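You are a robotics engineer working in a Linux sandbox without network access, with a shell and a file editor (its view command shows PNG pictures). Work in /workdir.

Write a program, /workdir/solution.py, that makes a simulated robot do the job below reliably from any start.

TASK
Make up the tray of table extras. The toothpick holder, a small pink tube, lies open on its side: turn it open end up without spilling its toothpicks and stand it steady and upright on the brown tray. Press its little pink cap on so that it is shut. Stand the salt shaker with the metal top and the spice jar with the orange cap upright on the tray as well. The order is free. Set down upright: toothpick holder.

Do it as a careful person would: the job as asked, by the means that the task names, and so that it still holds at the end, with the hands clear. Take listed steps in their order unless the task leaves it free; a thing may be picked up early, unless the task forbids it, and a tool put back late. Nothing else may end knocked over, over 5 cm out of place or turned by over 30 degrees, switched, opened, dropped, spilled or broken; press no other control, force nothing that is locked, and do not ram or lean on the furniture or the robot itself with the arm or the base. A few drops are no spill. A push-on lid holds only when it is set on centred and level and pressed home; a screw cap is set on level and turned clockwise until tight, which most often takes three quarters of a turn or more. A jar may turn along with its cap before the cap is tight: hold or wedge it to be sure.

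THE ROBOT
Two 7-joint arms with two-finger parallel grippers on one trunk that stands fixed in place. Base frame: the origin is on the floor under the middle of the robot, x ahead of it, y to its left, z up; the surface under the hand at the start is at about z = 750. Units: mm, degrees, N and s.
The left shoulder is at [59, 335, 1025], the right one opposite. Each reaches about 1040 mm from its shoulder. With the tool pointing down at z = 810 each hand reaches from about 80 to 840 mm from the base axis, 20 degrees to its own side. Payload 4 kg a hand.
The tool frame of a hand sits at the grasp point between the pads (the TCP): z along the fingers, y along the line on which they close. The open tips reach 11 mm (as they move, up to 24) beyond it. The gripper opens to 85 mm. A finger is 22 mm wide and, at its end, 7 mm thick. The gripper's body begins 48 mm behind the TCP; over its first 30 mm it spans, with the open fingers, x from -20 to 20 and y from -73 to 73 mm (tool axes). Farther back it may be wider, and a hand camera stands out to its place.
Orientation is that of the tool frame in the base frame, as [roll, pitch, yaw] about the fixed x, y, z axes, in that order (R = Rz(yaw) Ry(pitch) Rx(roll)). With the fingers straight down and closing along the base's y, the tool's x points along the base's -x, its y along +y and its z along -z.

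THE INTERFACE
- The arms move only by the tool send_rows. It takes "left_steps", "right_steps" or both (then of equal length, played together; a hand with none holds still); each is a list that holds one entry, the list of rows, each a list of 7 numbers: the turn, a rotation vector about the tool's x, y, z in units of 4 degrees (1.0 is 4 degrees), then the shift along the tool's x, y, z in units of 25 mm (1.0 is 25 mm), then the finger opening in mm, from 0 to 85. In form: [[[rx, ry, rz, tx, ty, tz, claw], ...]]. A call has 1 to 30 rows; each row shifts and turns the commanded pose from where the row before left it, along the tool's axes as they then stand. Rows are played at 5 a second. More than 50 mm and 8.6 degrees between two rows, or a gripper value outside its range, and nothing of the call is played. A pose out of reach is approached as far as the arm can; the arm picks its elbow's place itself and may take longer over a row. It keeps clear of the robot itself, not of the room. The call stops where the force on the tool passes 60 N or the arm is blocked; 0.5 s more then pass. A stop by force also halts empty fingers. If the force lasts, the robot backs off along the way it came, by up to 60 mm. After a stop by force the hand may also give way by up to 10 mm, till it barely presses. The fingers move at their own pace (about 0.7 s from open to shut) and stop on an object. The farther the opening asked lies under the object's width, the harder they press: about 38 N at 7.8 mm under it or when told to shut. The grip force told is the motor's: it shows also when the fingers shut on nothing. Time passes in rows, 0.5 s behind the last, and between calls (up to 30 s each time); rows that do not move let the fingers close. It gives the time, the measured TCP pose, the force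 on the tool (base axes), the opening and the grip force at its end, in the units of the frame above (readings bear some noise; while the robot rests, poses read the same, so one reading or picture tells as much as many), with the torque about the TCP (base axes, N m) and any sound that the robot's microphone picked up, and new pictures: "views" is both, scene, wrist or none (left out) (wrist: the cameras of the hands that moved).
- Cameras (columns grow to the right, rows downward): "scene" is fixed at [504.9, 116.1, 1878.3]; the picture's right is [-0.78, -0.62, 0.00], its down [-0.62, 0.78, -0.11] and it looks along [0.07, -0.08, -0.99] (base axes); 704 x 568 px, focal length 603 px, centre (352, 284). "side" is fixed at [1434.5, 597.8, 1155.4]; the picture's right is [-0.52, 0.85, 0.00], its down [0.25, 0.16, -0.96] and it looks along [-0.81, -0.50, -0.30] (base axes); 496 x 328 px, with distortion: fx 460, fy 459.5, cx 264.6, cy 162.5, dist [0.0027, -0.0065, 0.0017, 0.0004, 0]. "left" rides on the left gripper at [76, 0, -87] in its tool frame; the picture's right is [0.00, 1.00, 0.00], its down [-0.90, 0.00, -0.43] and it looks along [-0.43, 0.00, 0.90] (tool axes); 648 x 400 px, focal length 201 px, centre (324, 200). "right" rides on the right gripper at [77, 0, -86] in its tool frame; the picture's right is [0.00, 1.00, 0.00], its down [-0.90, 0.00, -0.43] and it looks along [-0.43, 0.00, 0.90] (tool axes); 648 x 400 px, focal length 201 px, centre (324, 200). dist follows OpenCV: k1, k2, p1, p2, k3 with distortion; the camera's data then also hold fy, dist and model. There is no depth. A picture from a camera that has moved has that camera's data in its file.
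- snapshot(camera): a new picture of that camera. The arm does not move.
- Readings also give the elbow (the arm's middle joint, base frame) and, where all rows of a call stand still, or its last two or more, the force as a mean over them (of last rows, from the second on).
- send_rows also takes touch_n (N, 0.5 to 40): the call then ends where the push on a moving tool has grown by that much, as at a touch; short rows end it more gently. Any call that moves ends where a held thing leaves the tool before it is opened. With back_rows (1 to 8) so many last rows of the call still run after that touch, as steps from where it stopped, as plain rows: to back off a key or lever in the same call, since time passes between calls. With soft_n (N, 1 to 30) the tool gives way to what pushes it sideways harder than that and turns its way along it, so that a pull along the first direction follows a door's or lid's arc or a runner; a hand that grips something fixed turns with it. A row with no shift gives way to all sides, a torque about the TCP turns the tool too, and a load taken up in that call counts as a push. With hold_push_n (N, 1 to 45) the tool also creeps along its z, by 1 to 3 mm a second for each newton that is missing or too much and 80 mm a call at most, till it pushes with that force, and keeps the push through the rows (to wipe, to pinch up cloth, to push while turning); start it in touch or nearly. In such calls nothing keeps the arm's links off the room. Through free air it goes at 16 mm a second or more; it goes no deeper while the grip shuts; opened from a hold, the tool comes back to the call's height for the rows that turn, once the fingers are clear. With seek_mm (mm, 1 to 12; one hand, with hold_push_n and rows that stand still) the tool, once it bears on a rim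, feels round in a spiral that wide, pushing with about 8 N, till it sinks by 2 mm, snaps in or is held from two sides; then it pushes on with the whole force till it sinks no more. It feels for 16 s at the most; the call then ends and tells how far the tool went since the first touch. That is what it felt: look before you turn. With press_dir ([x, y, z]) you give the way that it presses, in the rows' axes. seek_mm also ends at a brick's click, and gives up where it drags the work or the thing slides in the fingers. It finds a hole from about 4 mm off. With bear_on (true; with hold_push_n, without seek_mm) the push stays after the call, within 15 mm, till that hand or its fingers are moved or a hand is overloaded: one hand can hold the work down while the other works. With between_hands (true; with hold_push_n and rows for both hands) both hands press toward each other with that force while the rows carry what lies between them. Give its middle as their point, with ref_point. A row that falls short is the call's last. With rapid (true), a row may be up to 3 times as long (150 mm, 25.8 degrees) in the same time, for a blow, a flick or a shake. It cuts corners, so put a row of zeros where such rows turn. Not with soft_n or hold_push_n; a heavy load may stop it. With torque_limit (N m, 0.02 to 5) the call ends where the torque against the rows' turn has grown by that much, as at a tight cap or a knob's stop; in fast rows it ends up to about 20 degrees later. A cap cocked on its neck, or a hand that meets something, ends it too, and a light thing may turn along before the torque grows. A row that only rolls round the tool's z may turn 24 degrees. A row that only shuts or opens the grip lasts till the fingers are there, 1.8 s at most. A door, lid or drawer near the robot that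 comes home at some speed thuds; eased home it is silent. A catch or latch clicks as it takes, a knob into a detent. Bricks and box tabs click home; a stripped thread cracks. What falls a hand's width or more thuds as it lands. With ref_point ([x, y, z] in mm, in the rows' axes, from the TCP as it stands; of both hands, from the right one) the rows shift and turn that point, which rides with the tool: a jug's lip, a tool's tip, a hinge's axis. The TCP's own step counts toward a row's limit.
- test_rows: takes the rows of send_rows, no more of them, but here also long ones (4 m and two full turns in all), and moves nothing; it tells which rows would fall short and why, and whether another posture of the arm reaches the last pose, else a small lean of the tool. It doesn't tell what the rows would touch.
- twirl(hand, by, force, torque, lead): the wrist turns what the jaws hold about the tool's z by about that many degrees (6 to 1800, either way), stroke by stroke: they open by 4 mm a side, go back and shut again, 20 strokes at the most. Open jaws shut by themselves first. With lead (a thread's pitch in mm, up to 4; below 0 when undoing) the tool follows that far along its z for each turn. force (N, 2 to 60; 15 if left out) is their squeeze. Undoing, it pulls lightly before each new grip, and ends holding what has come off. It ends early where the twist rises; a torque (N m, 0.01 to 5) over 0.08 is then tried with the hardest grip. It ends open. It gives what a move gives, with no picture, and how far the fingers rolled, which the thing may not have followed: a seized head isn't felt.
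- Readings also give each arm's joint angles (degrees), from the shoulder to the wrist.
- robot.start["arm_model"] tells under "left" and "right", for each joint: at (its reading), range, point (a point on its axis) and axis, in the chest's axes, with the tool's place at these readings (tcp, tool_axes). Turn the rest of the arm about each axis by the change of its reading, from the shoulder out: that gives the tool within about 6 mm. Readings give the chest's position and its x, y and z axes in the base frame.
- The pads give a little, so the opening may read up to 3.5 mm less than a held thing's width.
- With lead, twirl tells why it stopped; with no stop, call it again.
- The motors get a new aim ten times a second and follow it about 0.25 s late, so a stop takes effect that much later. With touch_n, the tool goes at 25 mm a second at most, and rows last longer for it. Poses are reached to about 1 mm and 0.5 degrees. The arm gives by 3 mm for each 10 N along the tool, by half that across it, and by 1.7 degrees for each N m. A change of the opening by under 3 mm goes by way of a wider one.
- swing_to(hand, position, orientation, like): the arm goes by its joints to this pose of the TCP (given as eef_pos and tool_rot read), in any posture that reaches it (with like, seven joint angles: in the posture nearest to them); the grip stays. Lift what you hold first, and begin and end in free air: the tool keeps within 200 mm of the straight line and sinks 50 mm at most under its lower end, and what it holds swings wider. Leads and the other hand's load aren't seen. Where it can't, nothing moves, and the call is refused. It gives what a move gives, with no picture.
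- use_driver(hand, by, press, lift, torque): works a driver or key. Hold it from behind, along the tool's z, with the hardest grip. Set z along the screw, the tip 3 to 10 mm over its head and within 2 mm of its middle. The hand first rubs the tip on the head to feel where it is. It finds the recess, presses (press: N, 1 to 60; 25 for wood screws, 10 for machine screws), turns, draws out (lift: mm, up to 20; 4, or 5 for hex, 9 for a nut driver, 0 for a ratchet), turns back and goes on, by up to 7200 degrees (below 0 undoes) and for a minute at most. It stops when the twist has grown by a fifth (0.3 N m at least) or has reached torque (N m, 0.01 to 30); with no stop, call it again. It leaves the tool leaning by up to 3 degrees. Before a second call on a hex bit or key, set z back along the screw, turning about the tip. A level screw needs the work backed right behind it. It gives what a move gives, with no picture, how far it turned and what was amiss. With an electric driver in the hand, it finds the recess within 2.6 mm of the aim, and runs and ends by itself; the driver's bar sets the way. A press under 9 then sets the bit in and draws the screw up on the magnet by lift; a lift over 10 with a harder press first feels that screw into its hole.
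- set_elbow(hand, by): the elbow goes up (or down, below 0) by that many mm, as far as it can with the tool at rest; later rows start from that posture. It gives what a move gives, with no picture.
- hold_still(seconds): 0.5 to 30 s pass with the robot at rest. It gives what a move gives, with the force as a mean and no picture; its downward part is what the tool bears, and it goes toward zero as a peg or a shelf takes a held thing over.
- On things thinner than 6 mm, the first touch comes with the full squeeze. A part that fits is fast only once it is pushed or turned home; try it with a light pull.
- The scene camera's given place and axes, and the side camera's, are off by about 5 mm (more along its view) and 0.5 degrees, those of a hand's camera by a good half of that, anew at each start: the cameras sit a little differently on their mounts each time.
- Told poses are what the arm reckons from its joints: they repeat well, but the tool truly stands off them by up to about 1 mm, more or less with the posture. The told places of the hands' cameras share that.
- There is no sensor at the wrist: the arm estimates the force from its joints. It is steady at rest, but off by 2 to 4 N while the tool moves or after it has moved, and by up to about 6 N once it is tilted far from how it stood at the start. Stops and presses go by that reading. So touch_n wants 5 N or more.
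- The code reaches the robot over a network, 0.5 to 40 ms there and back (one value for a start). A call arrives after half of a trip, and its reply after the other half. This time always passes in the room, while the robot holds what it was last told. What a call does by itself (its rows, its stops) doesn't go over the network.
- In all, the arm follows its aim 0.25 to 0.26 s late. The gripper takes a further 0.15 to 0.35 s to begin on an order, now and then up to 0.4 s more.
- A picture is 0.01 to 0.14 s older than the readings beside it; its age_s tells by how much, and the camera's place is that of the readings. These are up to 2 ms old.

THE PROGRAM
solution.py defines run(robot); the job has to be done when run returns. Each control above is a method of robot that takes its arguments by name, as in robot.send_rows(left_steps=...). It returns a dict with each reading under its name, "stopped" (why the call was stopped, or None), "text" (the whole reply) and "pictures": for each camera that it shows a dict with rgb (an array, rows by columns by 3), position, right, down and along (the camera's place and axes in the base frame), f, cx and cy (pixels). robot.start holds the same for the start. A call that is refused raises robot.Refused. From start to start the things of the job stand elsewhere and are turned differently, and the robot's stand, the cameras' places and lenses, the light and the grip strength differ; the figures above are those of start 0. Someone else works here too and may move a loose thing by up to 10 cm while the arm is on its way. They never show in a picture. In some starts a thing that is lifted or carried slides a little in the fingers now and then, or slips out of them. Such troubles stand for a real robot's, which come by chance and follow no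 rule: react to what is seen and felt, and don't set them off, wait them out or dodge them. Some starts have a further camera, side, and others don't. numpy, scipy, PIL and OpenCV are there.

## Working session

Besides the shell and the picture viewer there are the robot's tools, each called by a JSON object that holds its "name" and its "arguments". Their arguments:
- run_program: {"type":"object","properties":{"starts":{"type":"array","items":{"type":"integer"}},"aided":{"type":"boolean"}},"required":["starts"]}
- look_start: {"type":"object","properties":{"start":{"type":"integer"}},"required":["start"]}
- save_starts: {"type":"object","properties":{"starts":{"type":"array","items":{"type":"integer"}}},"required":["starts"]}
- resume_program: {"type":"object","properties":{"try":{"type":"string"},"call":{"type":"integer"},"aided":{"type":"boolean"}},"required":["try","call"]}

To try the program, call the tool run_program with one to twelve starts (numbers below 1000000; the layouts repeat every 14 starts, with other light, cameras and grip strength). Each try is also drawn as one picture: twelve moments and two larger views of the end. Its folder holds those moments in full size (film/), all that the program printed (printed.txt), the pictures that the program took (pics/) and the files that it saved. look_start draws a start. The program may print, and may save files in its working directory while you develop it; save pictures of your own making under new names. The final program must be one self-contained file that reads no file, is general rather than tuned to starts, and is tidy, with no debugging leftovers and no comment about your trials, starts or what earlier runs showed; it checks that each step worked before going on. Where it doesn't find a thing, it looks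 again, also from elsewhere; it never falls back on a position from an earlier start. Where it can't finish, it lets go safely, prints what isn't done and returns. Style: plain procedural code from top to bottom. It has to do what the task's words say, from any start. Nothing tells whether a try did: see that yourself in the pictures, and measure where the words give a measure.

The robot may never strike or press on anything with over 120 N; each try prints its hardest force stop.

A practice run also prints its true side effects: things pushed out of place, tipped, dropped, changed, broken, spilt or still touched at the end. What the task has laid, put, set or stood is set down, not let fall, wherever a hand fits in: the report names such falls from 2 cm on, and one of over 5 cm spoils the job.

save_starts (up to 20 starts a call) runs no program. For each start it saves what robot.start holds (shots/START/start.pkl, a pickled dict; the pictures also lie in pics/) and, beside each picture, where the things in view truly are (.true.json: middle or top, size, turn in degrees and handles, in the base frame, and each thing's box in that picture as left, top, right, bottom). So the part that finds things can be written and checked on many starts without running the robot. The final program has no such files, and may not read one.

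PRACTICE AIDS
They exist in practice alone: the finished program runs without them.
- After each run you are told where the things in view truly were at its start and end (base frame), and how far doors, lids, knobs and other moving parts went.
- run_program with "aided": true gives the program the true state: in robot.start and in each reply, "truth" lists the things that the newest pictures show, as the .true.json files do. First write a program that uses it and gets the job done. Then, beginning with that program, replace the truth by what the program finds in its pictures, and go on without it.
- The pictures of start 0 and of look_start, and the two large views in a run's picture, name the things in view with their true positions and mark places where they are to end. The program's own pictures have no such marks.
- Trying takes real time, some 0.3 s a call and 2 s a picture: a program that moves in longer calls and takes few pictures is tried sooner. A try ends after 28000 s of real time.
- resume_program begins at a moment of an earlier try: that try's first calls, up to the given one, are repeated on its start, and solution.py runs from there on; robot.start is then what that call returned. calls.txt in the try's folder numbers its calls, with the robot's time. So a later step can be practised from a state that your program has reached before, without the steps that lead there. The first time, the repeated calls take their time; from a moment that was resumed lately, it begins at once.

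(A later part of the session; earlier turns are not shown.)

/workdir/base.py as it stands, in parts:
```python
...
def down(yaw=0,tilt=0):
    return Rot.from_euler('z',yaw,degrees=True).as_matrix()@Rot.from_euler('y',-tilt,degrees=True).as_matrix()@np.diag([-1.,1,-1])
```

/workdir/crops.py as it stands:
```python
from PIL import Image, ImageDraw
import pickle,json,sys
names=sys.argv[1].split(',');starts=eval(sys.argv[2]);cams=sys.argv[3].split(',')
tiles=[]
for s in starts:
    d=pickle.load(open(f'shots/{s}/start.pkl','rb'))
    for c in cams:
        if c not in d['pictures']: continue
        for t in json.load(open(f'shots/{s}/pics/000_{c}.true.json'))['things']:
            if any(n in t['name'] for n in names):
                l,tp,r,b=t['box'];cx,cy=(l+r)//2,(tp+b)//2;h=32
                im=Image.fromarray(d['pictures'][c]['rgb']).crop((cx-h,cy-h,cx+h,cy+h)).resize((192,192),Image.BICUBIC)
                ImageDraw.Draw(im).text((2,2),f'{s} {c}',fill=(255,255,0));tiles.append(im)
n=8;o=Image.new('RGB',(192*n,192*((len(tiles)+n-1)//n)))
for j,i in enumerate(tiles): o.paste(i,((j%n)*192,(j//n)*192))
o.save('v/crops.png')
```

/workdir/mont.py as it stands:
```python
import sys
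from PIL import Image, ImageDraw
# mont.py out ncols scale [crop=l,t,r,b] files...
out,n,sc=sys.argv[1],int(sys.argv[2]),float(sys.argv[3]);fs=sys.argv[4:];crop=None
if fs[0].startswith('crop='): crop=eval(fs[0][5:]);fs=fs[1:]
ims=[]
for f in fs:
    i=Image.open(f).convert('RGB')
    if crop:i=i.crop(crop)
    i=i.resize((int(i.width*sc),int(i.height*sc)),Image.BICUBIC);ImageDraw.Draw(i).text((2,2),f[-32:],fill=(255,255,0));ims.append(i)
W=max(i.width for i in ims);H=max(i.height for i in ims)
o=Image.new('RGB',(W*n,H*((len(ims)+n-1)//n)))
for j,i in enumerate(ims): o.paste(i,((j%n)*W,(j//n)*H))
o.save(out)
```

View /workdir/v/m.png

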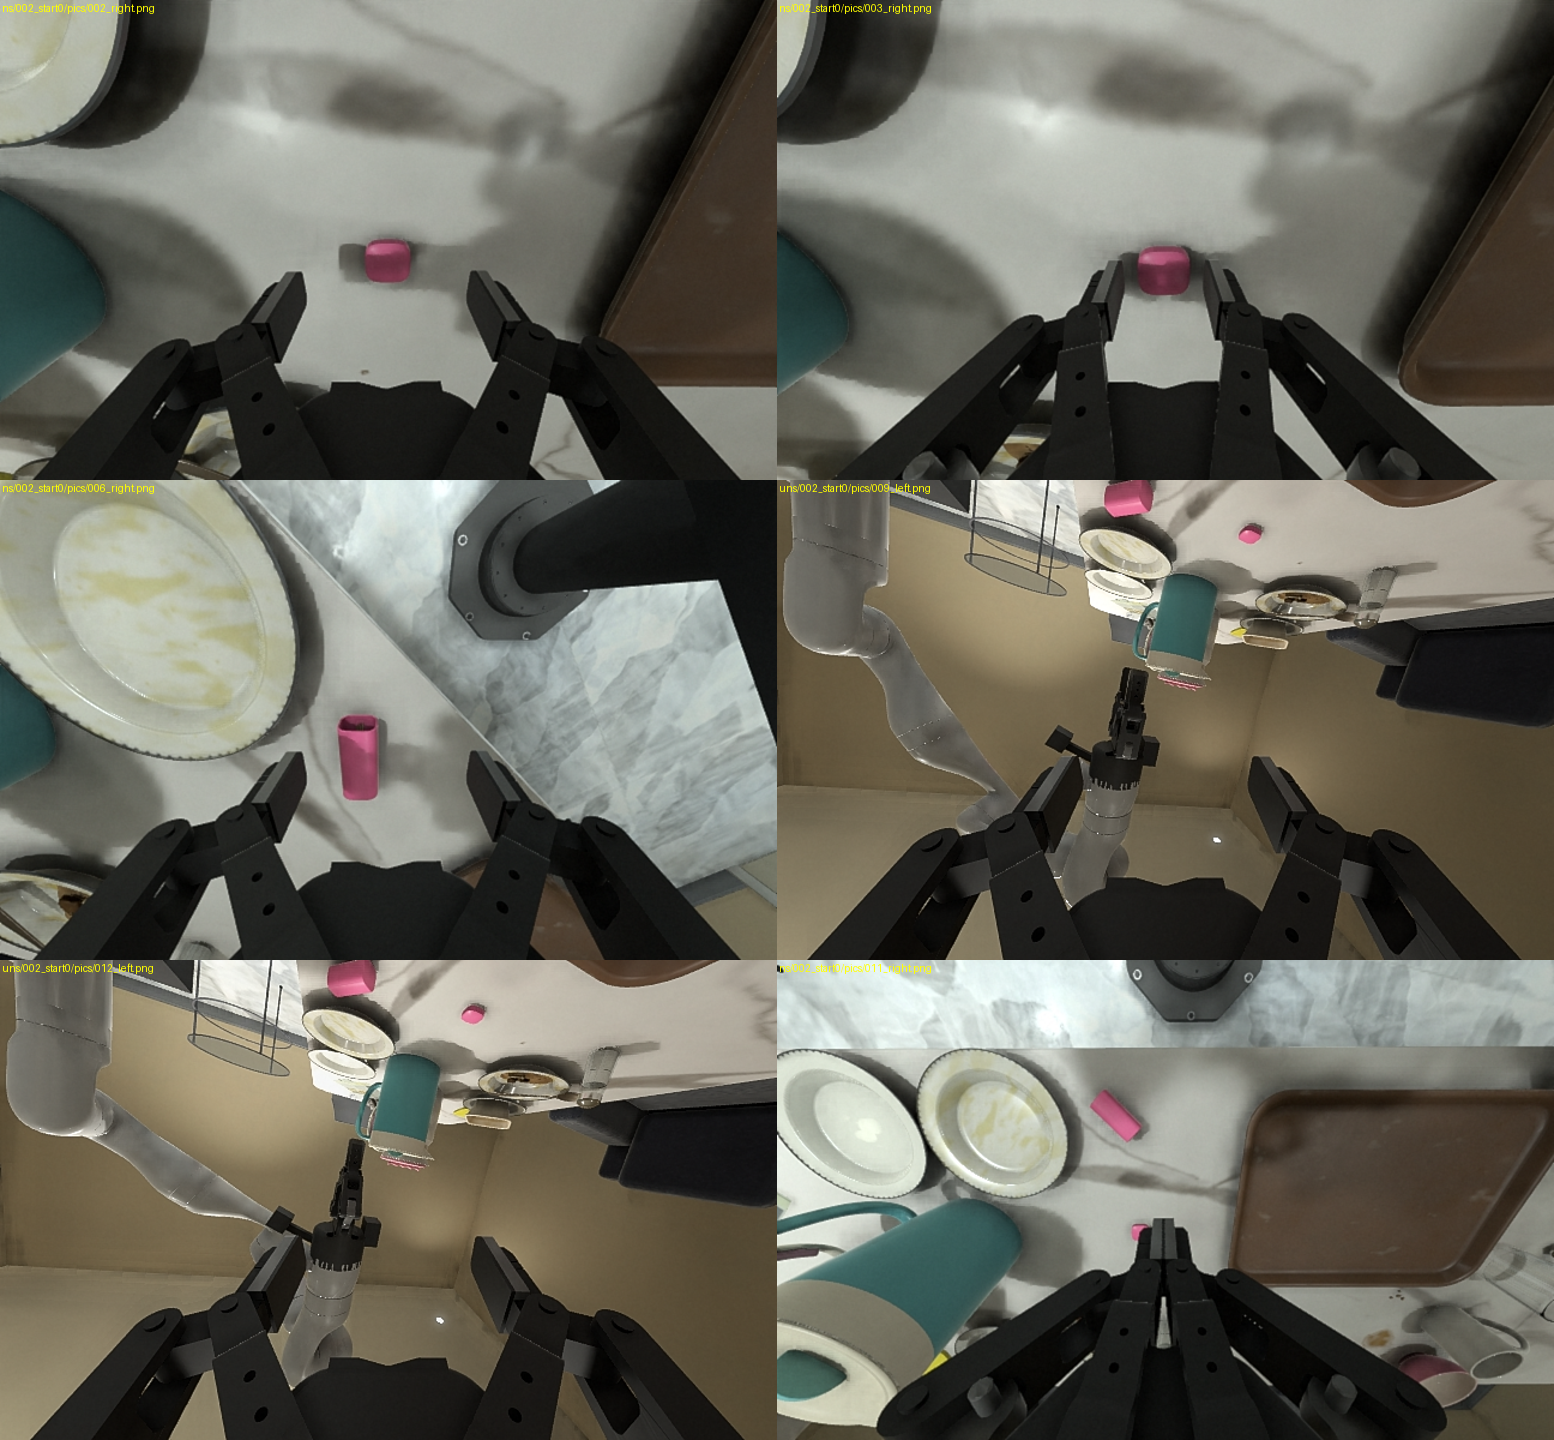

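```bash
cd /workdir; cat > kin.py <<'E'
import numpy as np
from scipy.spatial.transform import Rotation as Rot
def arm_fk(m,q):
    """q (N,7) deg -> tcp (N,3), R (N,3,3), joint points (N,7,3), axes (N,7,3); chest frame"""
    N=len(q);R=np.tile(np.eye(3),(N,1,1));t=np.zeros((N,3));P=np.zeros((N,7,3));A=np.zeros((N,7,3))
    for j in range(7):
        a=np.array(m['axis'][j]);a=a/np.linalg.norm(a);p=np.array(m['point'][j])
        P[:,j]=R@p+t;A[:,j]=R@a
        K=np.cross(np.eye(3),a);d=np.radians(q[:,j]-m['at'][j])[:,None,None]
        R=R@(np.eye(3)+np.sin(d)*K+(1-np.cos(d))*K@K);t=P[:,j]-R@p
    return R@np.array(m['tcp'])+t,R@np.array(m['tool_axes']).T,P,A
def step(m,q,p,R,it=3,W=None):
    for _ in range(it):
        p0,R0,P,A=arm_fk(m,q)
        J=np.concatenate([np.cross(A,p0[:,None]-P)/300,A],2).transpose(0,2,1)
        e=np.concatenate([(p-p0)/300,Rot.from_matrix(R@R0.transpose(0,2,1)).as_rotvec()],1)
        Jw=J if W is None else J*W
        q=q+np.degrees((Jw.transpose(0,2,1)@np.linalg.solve(Jw@J.transpose(0,2,1)+1e-4*np.eye(6),e[...,None]))[...,0])
    return q
E
cat > t1.py <<'E'
from base import *;from kin import *
d=pickle.load(open('shots/0/start.pkl','rb'));m=d['arm_model']['right'];c=np.array(d['chest position'])
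L=[([560,-140,860],0,[0.9, 46.0, -35.9, 82.3, 28.7, 60.9, 137.7]),([655,-140,800],0,[3.9, 60.5, -33.0, 61.6, 31.5, 66.0, 144.5]),([660,-140,780],0,[4.1, 62.4, -32.4, 61.2, 31.9, 64.3, 144.1]),([560,-140,860],0,[0.9, 45.9, -36.0, 82.6, 29.1, 60.8, 137.3]),([440,-170,830],45,[-8.7, 40.8, -47.8, 109.3, 40.5, 48.3, 164.6]),([520,-100,1000],0,[3.9, 36.6, -41.6, 72.8, 23.3, 79.6, 135.8]),([520,-100,1000],72.3,[-3.7, 72.4, -114.4, 74.1, 78.5, 117.3, 175.4]),([520,-100,1000],0,[-7.4, 57.6, -89.7, 72.8, 58.4, 99.1, 112.2])]
q=np.array([m['at']])
for p,y,qt in L:
    p0,R0,_,_=arm_fk(m,q);p1=np.array(p)-c;rv=Rot.from_matrix(R0[0].T@down(y)).as_rotvec()
    for s in np.linspace(0,1,21)[1:]: q=step(m,q,p0+(p1-p0)*s,R0@Rot.from_rotvec(rv*s).as_matrix())
    print(q[0],qt, arm_fk(m,np.array([qt]))[0]+c-p);q=np.array([qt])
E
python3 t1.py; python3 crops.py salt "range(20)" scene,side
```

```text
[  1.14  45.99 -35.56  82.27  28.6   60.89 137.59] [0.9, 46.0, -35.9, 82.3, 28.7, 60.9, 137.7] [[0.   0.23 0.63]]
[  3.82  60.44 -32.97  61.78  31.26  65.8  144.47] [3.9, 60.5, -33.0, 61.6, 31.5, 66.0, 144.5] [[ 0.65 -0.39  0.26]]
[  4.04  62.52 -32.56  61.06  31.94  64.46 144.5 ] [4.1, 62.4, -32.4, 61.2, 31.9, 64.3, 144.1] [[ 0.07 -0.03  0.28]]
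[  1.    46.08 -35.86  82.27  28.85  60.98 137.42] [0.9, 45.9, -36.0, 82.6, 29.1, 60.8, 137.3] [[-0.64 -0.55  0.49]]
[ -8.62  40.78 -47.35 109.3   40.2   48.09 164.75] [-8.7, 40.8, -47.8, 109.3, 40.5, 48.3, 164.6] [[-0.25  1.15  1.04]]
[  3.97  35.91 -41.43  73.65  23.3   78.81 135.71] [3.9, 36.6, -41.6, 72.8, 23.3, 79.6, 135.8] [[ 1.45 -0.42 -1.18]]
[ -2.93  41.82 -59.05  73.34  35.14  83.4  199.43] [-3.7, 72.4, -114.4, 74.1, 78.5, 117.3, 175.4] [[-0.59 -0.13 -1.4 ]]
[  -5.32   68.22 -107.43   73.23   72.76  111.92  105.35] [-7.4, 57.6, -89.7, 72.8, 58.4, 99.1, 112.2] [[-0.93  0.72 -0.07]]
```

View /workdir/v/crops.png

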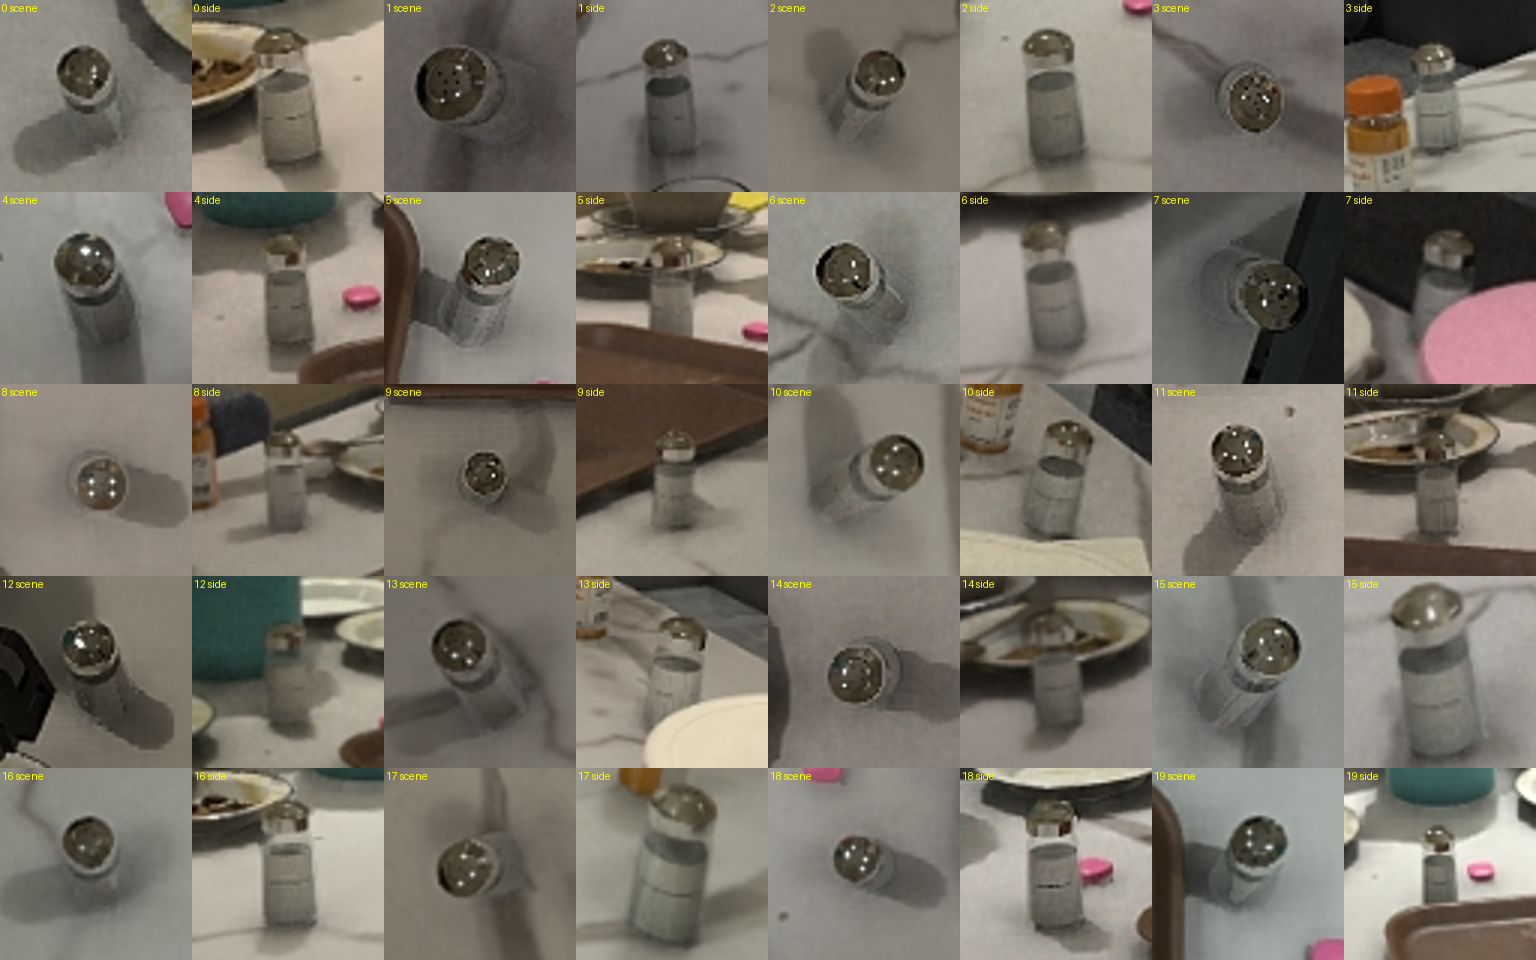

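```bash
cd /workdir; cat > mot.py <<'E'
import numpy as np, pickle
from scipy.spatial.transform import Rotation as Rot
np.set_printoptions(precision=2,suppress=True,linewidth=170)
job={}
def axes_of(pose):
    pose=np.asarray(pose,float)
    yaw,lean=np.radians(pose[...,3]),np.radians(pose[...,4])
    c,s,cl,sl=np.cos(yaw),np.sin(yaw),np.cos(lean),np.sin(lean)
    return np.stack([np.stack([c*cl,s*cl,sl],-1),np.stack([s,-c,0*c],-1),np.stack([c*sl,s*sl,-cl],-1)],-1)
def tool(hand):
    r=job['now'];return np.array(r[hand+'_eef_pos'],float),Rot.from_euler('xyz',r[hand+'_tool_rot'],degrees=True).as_matrix()
def here(hand):
    p,R=tool(hand);return np.array([*p,np.degrees(np.arctan2(R[0,1],-R[1,1])),np.degrees(np.arctan2(R[2,0],-R[2,2]))])
def joints(hand): return np.array(job['now'][hand+'_joint angles'],float)
def wrap(a,period=360): return (np.asarray(a)+period/2)%period-period/2
def forward(hand,q):
    m=job['model'][hand];N=len(q);R=np.tile(np.eye(3),(N,1,1));t=np.tile(job['chest'],(N,1));P=np.zeros((N,7,3));A=np.zeros((N,7,3))
    for j in range(7):
        a=np.array(m['axis'][j]);a=a/np.linalg.norm(a);p=np.array(m['point'][j])
        P[:,j]=R@p+t;A[:,j]=R@a
        K=np.cross(np.eye(3),a);d=np.radians(q[:,j]-m['at'][j])[:,None,None]
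        R=R@(np.eye(3)+np.sin(d)*K+(1-np.cos(d))*K@K);t=P[:,j]-R@p
    return R@np.array(m['tcp'])+t,R@np.array(m['tool_axes']).T,P,A
def follow(hand,q,pose,rounds=2):
    R=axes_of(pose)
    for _ in range(rounds):
        p0,R0,P,A=forward(hand,q)
        J=np.concatenate([np.cross(A,p0[:,None]-P)/300,A],2)
        e=np.concatenate([(pose[...,:3]-p0)/300,Rot.from_matrix(R@R0.transpose(0,2,1),).as_rotvec()],1)
        dq=(J@np.linalg.solve(J.transpose(0,2,1)@J+1e-3*np.eye(6),e[...,None]))[...,0]
        q=q+np.degrees(dq*np.minimum(1,0.5/(np.abs(dq).max(1,keepdims=True)+1e-9)))
    return q,np.linalg.norm(e,axis=1)*300
def postures(hand,pose):
    seeds=np.array([[0,40,q3,80,q5,q6,q7] for q3 in(-40,0,40) for q5 in (-90,0,90) for q6 in (-60,60) for q7 in(-90,90)],float)
    q,e=follow(hand,seeds,np.tile(pose,(len(seeds),1)),30);q=wrap(q)
    rg=np.array(job['model'][hand]['range']);marg=np.minimum(q-rg[:,0],rg[:,1]-q).min(1);el=forward(hand,q)[2][:,3,2]
    ok=(e<1)&(marg>5)
    c=-np.minimum(marg,35)-el/10+np.abs(q-joints(hand)).sum(1)/30
    return q[ok][np.argsort(c[ok])]
def log(tag,hand,target=None):
    r=job['now'];extra=[l for l in r['text'].split('\n') if not l.startswith(('left_','right_','chest','t:')) and 'joints allow' not in l]
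    print(tag,hand,'t',r['t'],here(hand),'' if target is None else 'err %s'%(np.r_[here(hand)[:3]-target[:3],wrap(here(hand)[3:]-target[3:])]),r['stopped'],'q',np.round(joints(hand)).astype(int),'F',r[hand+'_contact_force'],'w',r[hand+'_width'],r[hand+'_gripper_force'],extra)
def swing(hand,pose,like=None):
    pose=np.array(pose,float)
    if like is None: like=postures(hand,pose)[0]
    job['now']=job['robot'].swing_to(hand=hand,position=pose[:3].tolist(),orientation=Rot.from_matrix(axes_of(pose)).as_euler('xyz',degrees=True).tolist(),like=[float(v) for v in like])
    log('swing',hand,pose)
def move(hand,path,mm=25,deg=6,**kw):
    path=np.atleast_2d(np.array(path,float));a=here(hand);a[3]=path[0,3]+wrap(a[3]-path[0,3]);p,R=tool(hand);rows=[]
    for b in path:
        n=max(1,int(np.ceil(max(np.linalg.norm(b[:3]-a[:3])/mm,np.linalg.norm(b[3:]-a[3:])/deg))))
        for i in range(1,n+1):
            c=a+(b-a)*i/n;Rc=axes_of(c)
            rows.append([*map(float,Rot.from_matrix(R.T@Rc).as_rotvec(degrees=True)/4),*map(float,R.T@(c[:3]-p)/25),job['claw'][hand]]);p,R=c[:3],Rc
        a=b
    for i in range(0,len(rows),30):
        k=dict(kw)
        if i+30<len(rows):k.pop('views',None)
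        job['now']=job['robot'].send_rows(**{hand+'_steps':[rows[i:i+30]]},**k)
        if job['now']['stopped']:break
    log('move',hand,path[-1]);return job['now']
def grip(hand,claw,n=1,**kw):
    job['claw'][hand]=float(claw)
    job['now']=job['robot'].send_rows(**{hand+'_steps':[[[0,0,0,0,0,0,float(claw)]]*n]},**kw);log('grip %s'%claw,hand);return job['now']
def begin(robot):
    job.update(robot=robot,now=robot.start,claw={h:(85. if robot.start[h+'_gripper_force']<5 else 0.) for h in('left','right')})
    s=robot.start if 'arm_model' in robot.start else pickle.load(open('/workdir/shots/0/start.pkl','rb'))
    job.update(model=s['arm_model'],chest=np.array(s['chest position']))
def truth(*names):
    r=job['robot'].snapshot(camera='scene')
    T={t['name']:t for t in r['truth']}
    for n in names: print('   TRUE',n,{k:v for k,v in T.get(n,{}).items() if k!='name'})
    return T
E
cat > e2.py <<'E'
def run(robot):
    begin(robot);h='right'
    # picture of the right gripper from the side
    swing('left',[520,60,1060,-90,75]);move(h,[520,-130,1000,180,0]);grip('left',85,views='wrist');
    move(h,[520,-130,1000,90,0]);grip('left',85,views='wrist');grip(h,55);grip('left',85,views='wrist');grip(h,29);grip('left',85,views='wrist');grip(h,0);grip('left',85,views='wrist')
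    swing('left',[330,560,1100,60,0])
    c=np.array([479,-161.]);hd=np.array([1,1])/2**.5;p=c-12*hd
    grip(h,50)
    swing(h,[*(p-40*hd),900,45,47])
    move(h,[*(p-40*hd),816,45,47],views='wrist')
    move(h,[*p,776,45,47],mm=12,views='both')
    grip(h,0,views='wrist')
    move(h,[*p,800,45,40],mm=10,views='wrist');truth('toothpick holder')
    move(h,[[*p,850,45,0],[500,-60,860,-10,-30],[540,100,850,-60,-43]],views='both');truth('toothpick holder')
    move(h,[540,100,808,-60,-43],views='wrist')
    move(h,[540,100,792,-60,-43],mm=1.5,touch_n=6,views='wrist');truth('toothpick holder')
    grip(h,55,views='wrist');truth('toothpick holder')
    a=here(h);b=a.copy();b[:3]-=axes_of(a)[:,2]*60
    move(h,b,views='both');b[2]+=100;move(h,b);truth('toothpick holder')
E
cat mot.py e2.py > solution.py
```

```text
(no output)
```

{"name": "run_program", "arguments": {"starts": [0], "aided": true}}

```text
start 0: the program crashed; ended at 27 s after 13 calls; force stops 0; side effects: none; picture: runs/003_start0/film.png
truly, at the start (base frame, mm): toothpick holder middle [479.0, -161.0, 764.0], turned -45.0 degrees; canteen tray middle [606.0, 224.0, 761.0], turned 90.0 degrees; salt shaker middle [888.0, -100.0, 794.0], turned -84.0 degrees; spice jar middle [1013.0, 260.0, 800.0], turned 6.0 degrees; holder cap middle [660.0, -140.0, 755.0], turned -90.0 degrees; curry plate middle [496.0, -317.0, 764.0], turned -50.0 degrees; jug lid middle [682.0, -402.0, 970.0], turned 28.0 degrees; water jug middle [660.0, -414.0, 859.0], turned 28.0 degrees; chicken scrap middle [830.0, -232.0, 765.0], turned -117.0 degrees; chicken bone middle [845.0, -239.0, 766.0], turned -142.0 degrees; chicken scrap middle [851.0, -259.0, 767.0], turned -70.0 degrees; flatbread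 piece middle [865.0, -242.0, 758.0]; chicken scrap middle [872.0, -245.0, 765.0], turned -105.0 degrees; yoghurt plate middle [496.0, -505.0, 764.0], turned -15.0 degrees; tumbler middle [730.0, 495.0, 796.0], turned -90.0 degrees; bread plate middle [875.0, -255.0, 764.0], turned -80.0 degrees
truly, at the end (base frame, mm): toothpick holder middle [479.0, -161.0, 764.0], turned -45.0 degrees; canteen tray middle [606.0, 224.0, 761.0], turned 90.0 degrees; salt shaker middle [888.0, -100.0, 794.0], turned -84.0 degrees; spice jar middle [1013.0, 260.0, 800.0], turned 6.0 degrees; holder cap middle [660.0, -140.0, 755.0], turned -90.0 degrees; curry plate middle [496.0, -317.0, 764.0], turned -50.0 degrees; jug lid middle [682.0, -402.0, 970.0], turned 28.0 degrees; water jug middle [660.0, -414.0, 859.0], turned 28.0 degrees; chicken scrap middle [830.0, -232.0, 765.0], turned -117.0 degrees; chicken bone middle [845.0, -239.0, 766.0], turned -142.0 degrees; chicken scrap middle [851.0, -259.0, 767.0], turned -70.0 degrees; flatbread piece middle [865.0, -242.0, 758.0]; chicken scrap middle [872.0, -245.0, 765.0], turned -105.0 degrees; yoghurt plate middle [496.0, -505.0, 764.0], turned -15.0 degrees; bread plate middle [875.0, -255.0, 764.0], turned -80.0 degrees
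swing left t 5.2 [ 519.9    60.1  1060.1   -90.01   74.9 ] err [-0.1   0.1   0.1  -0.01 -0.1 ] None q [-11  36 -11 101 -73  76 134] F [0.1, -2.2, -0.2] w 85.3 0.1 []
move right t 6.0 [ 519.8 -130.  1000.3 -179.9    0. ] err [-0.2  0.   0.3  0.1  0. ] None q [  0  34 -41  77  22  77 139] F [0.9, -0.2, 0.3] w 85.3 0.1 []
grip 85 left t 6.7 [ 519.7    59.9  1060.2   -90.11   74.9 ]  None q [-11  36 -11 101 -73  76 134] F [0.1, -0.7, 0.5] w 85.3 0.0 []
move right t 10.4 [ 519.9 -129.6 1000.7   89.7   -0.2] err [-0.1  0.4  0.7 -0.3 -0.2] None q [ 12  30 -19  77  10  75  58] F [0.9, 0.0, -0.1] w 85.3 0.0 []
grip 85 left t 11.2 [ 519.8    60.   1060.2   -90.11   74.9 ]  None q [-11  36 -11 101 -73  76 134] F [0.0, -1.8, -0.6] w 85.3 0.0 []
grip 55 right t 12.5 [ 519.8 -129.7 1000.4   89.8   -0.2]  None q [ 12  30 -19  77  10  75  58] F [0.7, -0.6, -0.6] w 55.1 0.1 []
grip 85 left t 13.3 [ 519.7    60.   1060.2   -90.11   74.9 ]  None q [-11  36 -11 101 -73  76 134] F [-0.2, -2.1, -0.4] w 85.3 0.2 []
grip 29 right t 14.6 [ 519.8 -129.8 1000.4   89.8   -0.2]  None q [ 12  30 -19  77  10  75  58] F [1.0, -0.6, -0.3] w 29.2 0.0 []
grip 85 left t 15.3 [ 519.7    60.   1060.2   -90.11   74.9 ]  None q [-11  36 -11 101 -73  76 134] F [0.8, -1.9, 0.6] w 85.3 0.0 []
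grip 0 right t 16.7 [ 519.8 -129.7 1000.4   89.8   -0.2]  None q [ 12  30 -19  77  10  75  58] F [1.0, -1.0, -0.6] w 0.0 28.8 []
grip 85 left t 17.4 [ 519.7    60.   1060.2   -90.11   74.9 ]  None q [-11  36 -11 101 -73  76 134] F [0.9, -2.0, 1.1] w 85.3 0.1 []
swing left t 25.8 [ 330.   560.4 1100.8   60.1   -0.2] err [ 0.   0.4  0.8  0.1 -0.2] None q [-27   6  16  91  -2  84 -17] F [2.7, 0.5, 0.6] w 85.3 0.1 []
grip 50 right t 27.1 [ 520.  -129.8 1000.3   89.8   -0.2]  None q [ 12  30 -19  77  10  75  58] F [0.1, 0.4, 2.0] w 50.0 0.0 []
Traceback (most recent call last):
  File "solution.py", line 82, in run
    swing(h,[*(p-40*hd),900,45,47])
    ~~~~~^^^^^^^^^^^^^^^^^^^^^^^^^^
  File "solution.py", line 45, in swing
    if like is None: like=postures(hand,pose)[0]
                          ~~~~~~~~~~~~~~~~~~~^^^
IndexError: index 0 is out of bounds for axis 0 with size 0
```

```bash
cd /workdir; P=runs/003_start0/pics; ls $P | grep left.png; cat $P/003_left.json; echo; python3 mont.py v/m.png 3 2.2 "crop=(220,0,440,260)" $P/003_left.png $P/005_left.png $P/007_left.png $P/009_left.png $P/011_left.png
```

```text
000_left.png
004_left.png
007_left.png
009_left.png
011_left.png
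014_left.png
cat: runs/003_start0/pics/003_left.json: No such file or directory
Traceback (most recent call last):
  File "/workdir/mont.py", line 8, in <module>
    i=Image.open(f).convert('RGB')
      ~~~~~~~~~~^^^
FileNotFoundError: [Errno 2] No such file or directory: 'runs/003_start0/pics/003_left.png'
```

View /workdir/v/m.png

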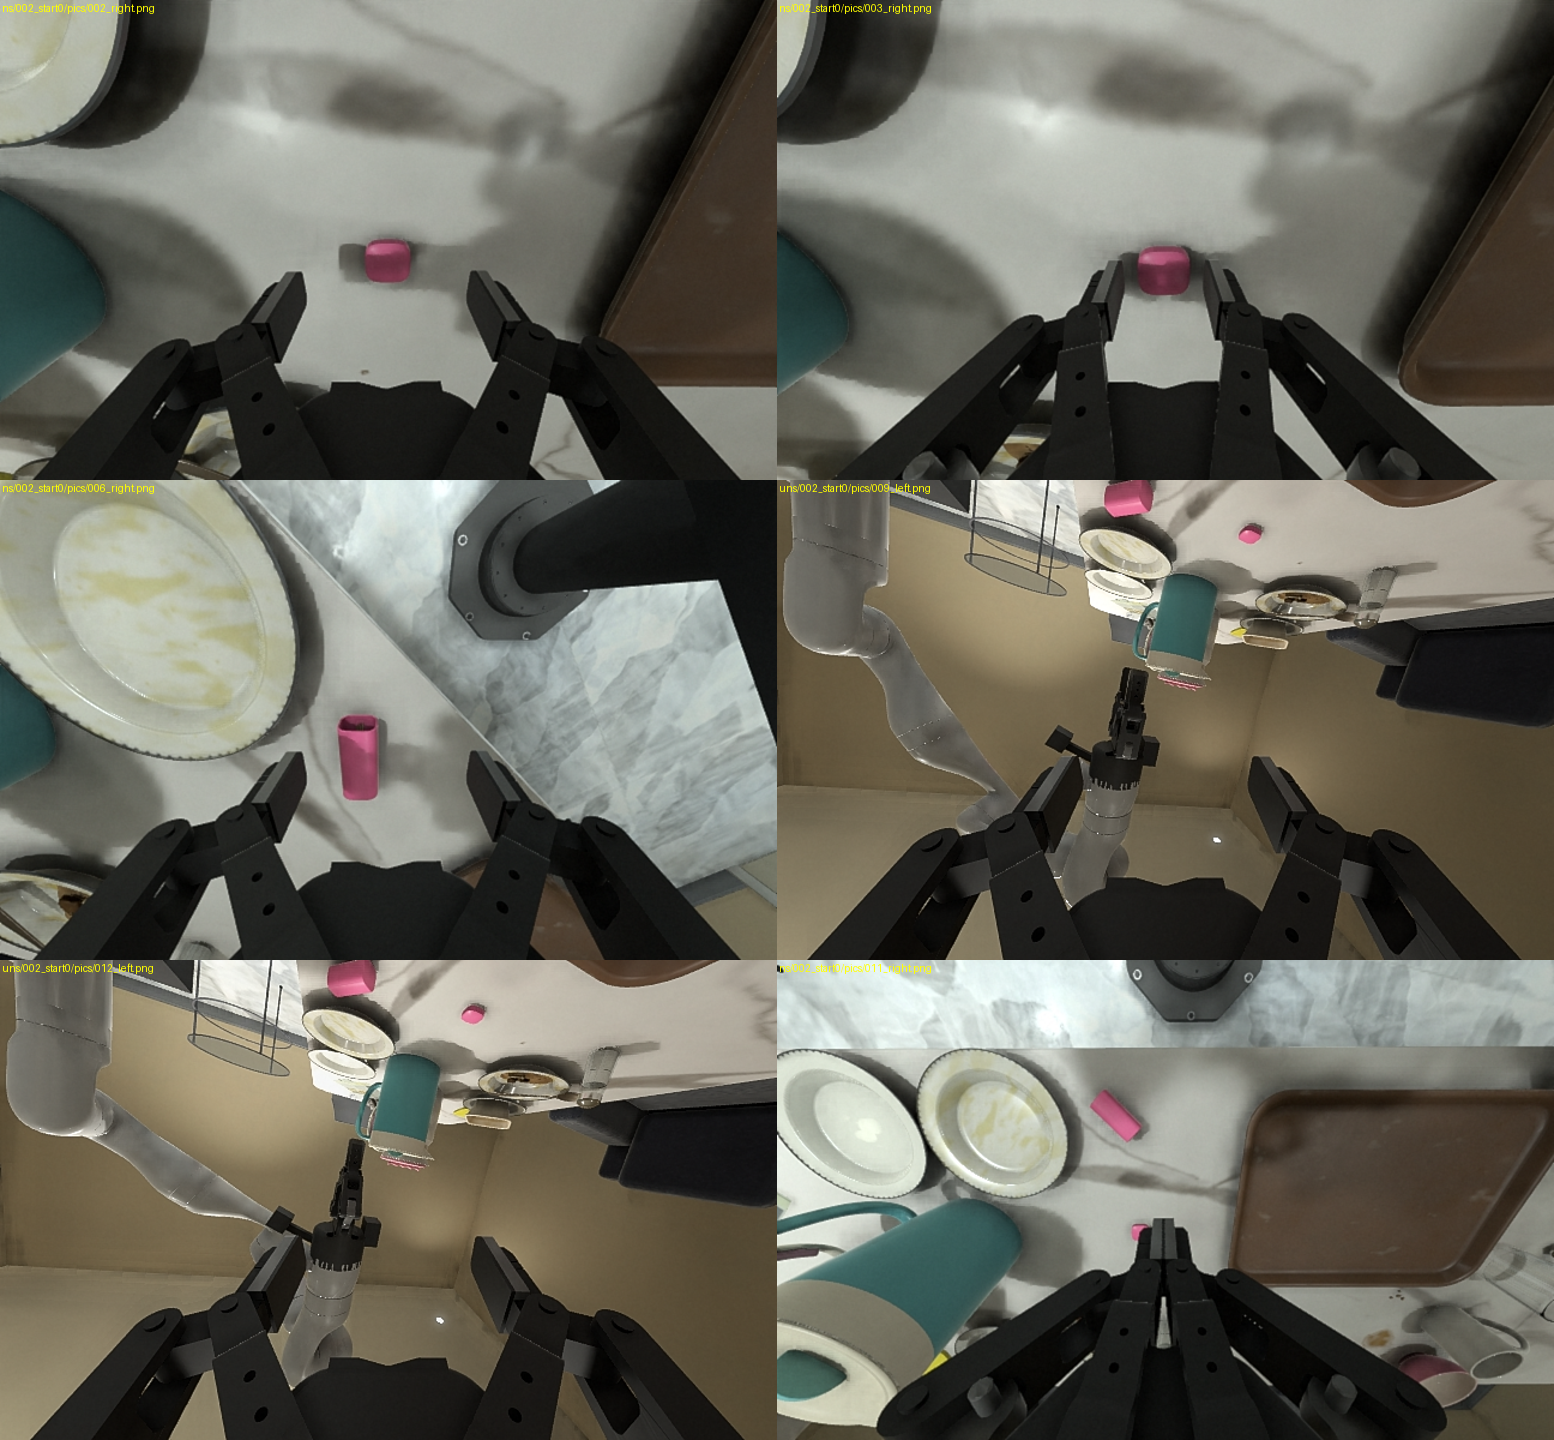

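```bash
cd /workdir; cat > t2.py <<'E'
import json,numpy as np,cv2
from mot import axes_of
P='runs/003_start0/pics/';outs=[]
for f,pose,ax in(('004',[519.8,-130,1000.3,180,0],0),('007',[519.9,-129.6,1000.7,90,0],1),('009',[519.9,-129.6,1000.7,90,0],1),('011',[519.9,-129.6,1000.7,90,0],1)):
    c=json.load(open(P+f+'_left.json'));im=cv2.imread(P+f+'_left.png');R=axes_of(pose)
    s=2.5;u,z=np.meshgrid(np.arange(-130,130,1/s),np.arange(-260,40,1/s))
    if ax: u,z=np.meshgrid(np.arange(-80,80,1/s),np.arange(-260,40,1/s))
    X=np.array(pose[:3])+u[...,None]*R[:,ax]+z[...,None]*R[:,2]-c['position']
    d=X@c['along'];o=cv2.remap(im,(c['cx']+c['f']*(X@c['right'])/d).astype('f4'),(c['cy']+c['f']*(X@c['down'])/d).astype('f4'),cv2.INTER_CUBIC)
    o=(255*(o/255.)**.6).astype('u1')
    for v in range(-260,40,20): y=int((v+260)*s);cv2.line(o,(0,y),(2000,y),(0,200,0),1);cv2.putText(o,str(v),(0,y-2),0,.35,(0,255,255))
    for v in range(-120,130,20):
        x=int((v-u[0,0])*s);cv2.line(o,(x,0),(x,2000),(0,200,0),1);cv2.putText(o,str(v),(x+1,740),0,.35,(0,255,255))
    outs.append(o)
cv2.imwrite('v/m.png',np.hstack(outs[:1]+outs[2:]))
E
python3 t2.py
```

```text
(no output)
```

View /workdir/v/m.png

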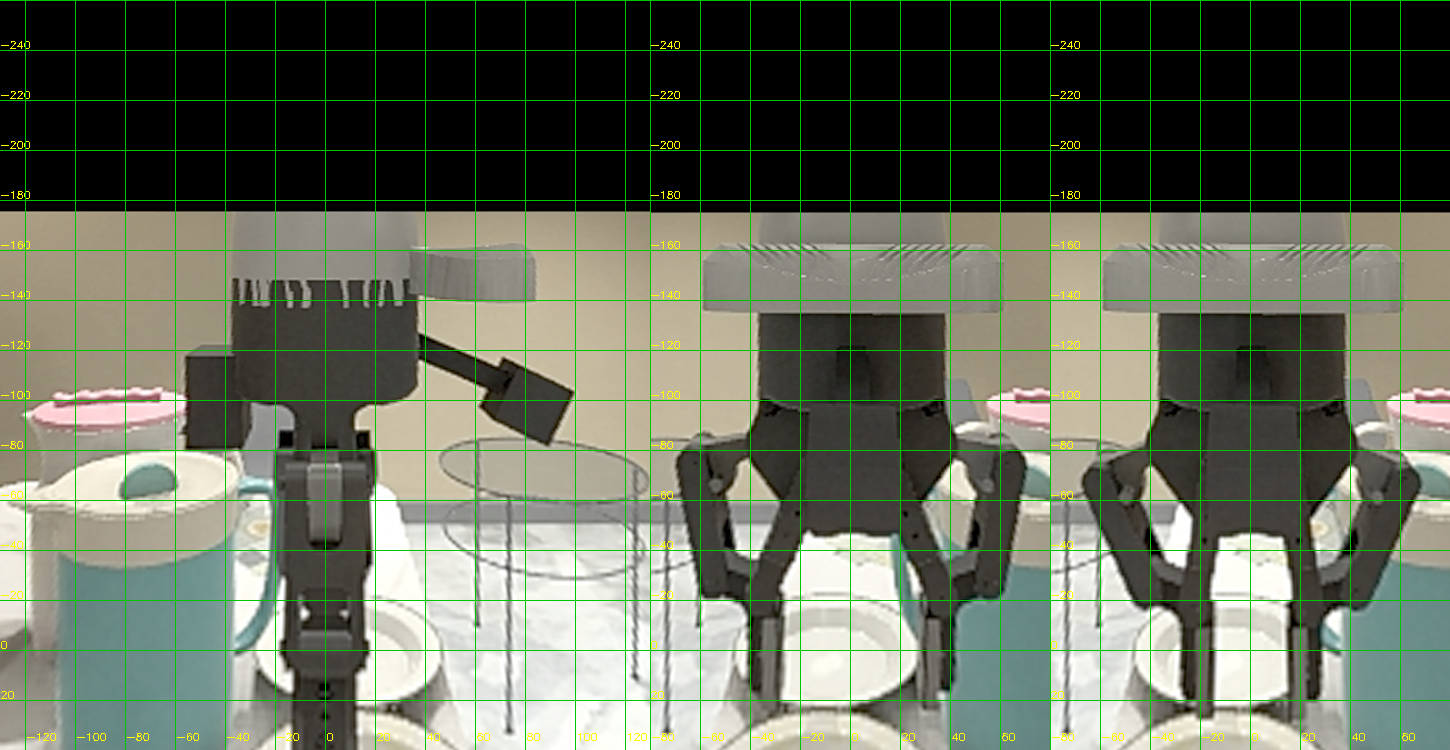

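```bash
cd /workdir; cat > e2.py <<'E'
def run(robot):
    begin(robot);h='right'
    swing('left',[330,560,1100,60,0])
    c=np.array([479,-161.])
    grip(h,50)
    swing(h,[*c,880,45,0])
    move(h,[*c,820,45,0],views='wrist')
    move(h,[*c,778,45,0],mm=12,views='wrist')
    grip(h,0,views='wrist')
    move(h,[*c,820,45,0],mm=10,views='wrist');truth('toothpick holder')
    c=np.array([540,100.]);y=-48;hd=np.array([np.cos(np.radians(y)),np.sin(np.radians(y))])
    move(h,[*c,820,y,0],views='wrist')
    move(h,[*c,792,y,0],mm=10)
    move(h,[*c,780,y,0],mm=1.5,touch_n=6,views='wrist');truth('toothpick holder')
    grip(h,50,views='wrist');truth('toothpick holder')
    p=c-12*hd
    move(h,[[*c,830,y,0],[*(p-35*hd),818,y,45]],views='wrist')
    move(h,[*p,783,y,45],mm=12,views='both')
    grip(h,0,views='wrist')
    move(h,[[*p,795,y,43],[*p,812,y,0],[*p,812,y,-45]],mm=10,views='both');truth('toothpick holder')
    move(h,[*p,792,y,-45],mm=1.5,touch_n=6,views='wrist');truth('toothpick holder')
    grip(h,55,views='wrist');truth('toothpick holder')
    a=here(h);b=a.copy();b[:3]-=axes_of(a)[:,2]*60
    move(h,b,views='both');b[2]=880;b[4]=0;move(h,b);T=truth('toothpick holder')
    c=T['toothpick holder']['centre']
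    move(h,[c[0],c[1],860,y,0],views='wrist')
    move(h,[660,-140,860,0,0]);move(h,[660,-140,800,0,0],views='wrist')
E
cat mot.py e2.py > solution.py
```

```text
(no output)
```

{"name": "run_program", "arguments": {"starts": [0], "aided": true}}

```text
start 0: the program ran to its end; ended at 58 s after 29 calls; force stops 0; side effects: none; picture: runs/004_start0/film.png
truly, at the start (base frame, mm): toothpick holder middle [479.0, -161.0, 764.0], turned -45.0 degrees; canteen tray middle [606.0, 224.0, 761.0], turned 90.0 degrees; salt shaker middle [888.0, -100.0, 794.0], turned -84.0 degrees; spice jar middle [1013.0, 260.0, 800.0], turned 6.0 degrees; holder cap middle [660.0, -140.0, 755.0], turned -90.0 degrees; curry plate middle [496.0, -317.0, 764.0], turned -50.0 degrees; jug lid middle [682.0, -402.0, 970.0], turned 28.0 degrees; water jug middle [660.0, -414.0, 859.0], turned 28.0 degrees; chicken scrap middle [830.0, -232.0, 765.0], turned -117.0 degrees; chicken bone middle [845.0, -239.0, 766.0], turned -142.0 degrees; chicken scrap middle [851.0, -259.0, 767.0], turned -70.0 degrees; flatbread piece middle [865.0, -242.0, 758.0]; chicken scrap middle [872.0, -245.0, 765.0], turned -105.0 degrees; yoghurt plate middle [496.0, -505.0, 764.0], turned -15.0 degrees; tumbler middle [730.0, 495.0, 796.0], turned -90.0 degrees; bread plate middle [875.0, -255.0, 764.0], turned -80.0 degrees
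truly, at the end (base frame, mm): toothpick holder middle [523.0, 119.0, 785.0], turned 134.0 degrees; canteen tray middle [606.0, 224.0, 761.0], turned 90.0 degrees; salt shaker middle [888.0, -100.0, 794.0], turned -84.0 degrees; spice jar middle [1013.0, 260.0, 800.0], turned 6.0 degrees; holder cap middle [660.0, -140.0, 755.0], turned -90.0 degrees; chicken scrap middle [830.0, -232.0, 765.0], turned -117.0 degrees; chicken bone middle [845.0, -239.0, 766.0], turned -142.0 degrees; chicken scrap middle [851.0, -259.0, 767.0], turned -70.0 degrees; flatbread piece middle [865.0, -242.0, 758.0]; chicken scrap middle [872.0, -245.0, 765.0], turned -105.0 degrees; curry plate middle [496.0, -317.0, 764.0], turned -50.0 degrees; bread plate middle [875.0, -255.0, 764.0], turned -80.0 degrees; water jug middle [660.0, -414.0, 859.0], turned 28.0 degrees; serving spoon middle [917.0, -257.0, 780.0], turned -125.0 degrees; jug lid middle [682.0, -402.0, 970.0], turned 28.0 degrees; yoghurt plate middle [496.0, -505.0, 764.0], turned -15.0 degrees
 0.3 ] None q [  71   74   24   38   20   86 -113] F [0.6, -0.3, 0.3] w 50.0 0.0 []
move right t 36.9 [531.8 108.1 782.4 -48.1  44.8] err [-0.17 -0.82 -0.6  -0.1  -0.2 ] None q [  69   74   24   44   20   78 -114] F [-0.3, 0.8, 2.7] w 50.0 0.0 []
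grip 0 right t 38.8 [531.6 108.2 782.4 -48.1  44.7]  None q [  69   74   24   44   20   78 -114] F [-0.1, 0.7, 2.9] w 28.9 37.5 []
move right t 42.9 [533.1  108.8  812.4  -47.85 -44.7 ] err [ 1.13 -0.12  0.4   0.15  0.3 ] None q [ 18  72 -20  45 -24  79 -67] F [1.6, 0.1, 0.3] w 28.9 37.1 []
   TRUE toothpick holder {'centre': [524.0, 119.0, 800.0], 'size': [29.0, 29.0, 62.0], 'yaw': 134.0, 'tilt': 1, 'foot_top_z': [769.0, 832.0]}
move right t 46.5 [531.3  109.   797.   -47.94 -45.1 ] err [-0.67  0.08  5.    0.06 -0.1 ] stopped in row 14 (right hand): the force on the tool changed by as much as was asked; the commanded pose now lies on the row's line, as far along as the tool got q [ 18  73 -20  46 -25  78 -65] F [0.4, 0.6, 0.1] w 28.9 38.4 ["stopped in row 14 (right hand): the force on the tool changed by as much as was asked; the commanded pose now lies on the row's line, as far along as the tool got"]
   TRUE toothpick holder {'centre': [522.0, 119.0, 785.0], 'size': [29.0, 29.0, 62.0], 'yaw': 134.0, 'tilt': 0, 'foot_top_z': [754.0, 816.0]}
grip 55 right t 47.9 [531.1  109.3  796.9  -48.17 -45.1 ]  None q [ 18  73 -20  46 -25  77 -65] F [0.1, 0.4, -0.2] w 54.8 0.1 []
   TRUE toothpick holder {'centre': [523.0, 119.0, 785.0], 'size': [29.0, 29.0, 62.0], 'yaw': 134.0, 'tilt': 0, 'foot_top_z': [754.0, 816.0]}
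move right t 49.1 [559.3   77.4  838.6  -48.17 -45.  ] err [-0.14 -0.23 -0.65  0.    0.1 ] None q [ 15  72 -19  40 -24  85 -67] F [0.3, -0.4, 0.3] w 54.8 0.1 []
move right t 52.0 [559.9  77.  879.9 -48.4   0.2] err [ 0.46 -0.63 -0.1  -0.23  0.2 ] None q [ 40  54   1  51  -1  75 -87] F [1.4, -0.3, 1.1] w 54.8 0.1 []
   TRUE toothpick holder {'centre': [523.0, 119.0, 785.0], 'size': [29.0, 29.0, 62.0], 'yaw': 134.0, 'tilt': 0, 'foot_top_z': [754.0, 816.0]}
move right t 53.9 [522.2 119.1 860.4 -48.   -0.3] err [-0.8  0.1  0.4 -0.  -0.3] None q [ 44  55   1  53  -1  72 -91] F [1.7, -3.0, -0.7] w 54.8 0.1 []
move right t 56.9 [ 660.9 -139.2  860.3    0.4   -0.3] err [ 0.9  0.8  0.3  0.4 -0.3] None q [ 14  54 -10  56   8  71 -22] F [0.5, -1.3, 1.6] w 54.8 0.0 []
move right t 58.0 [ 660.7 -140.5  801.2   -0.2    0.1] err [ 0.7 -0.5  1.2 -0.2  0.1] None q [ 13  57 -10  61  10  63 -23] F [1.3, -0.3, 2.4] w 54.8 0.1 []
```

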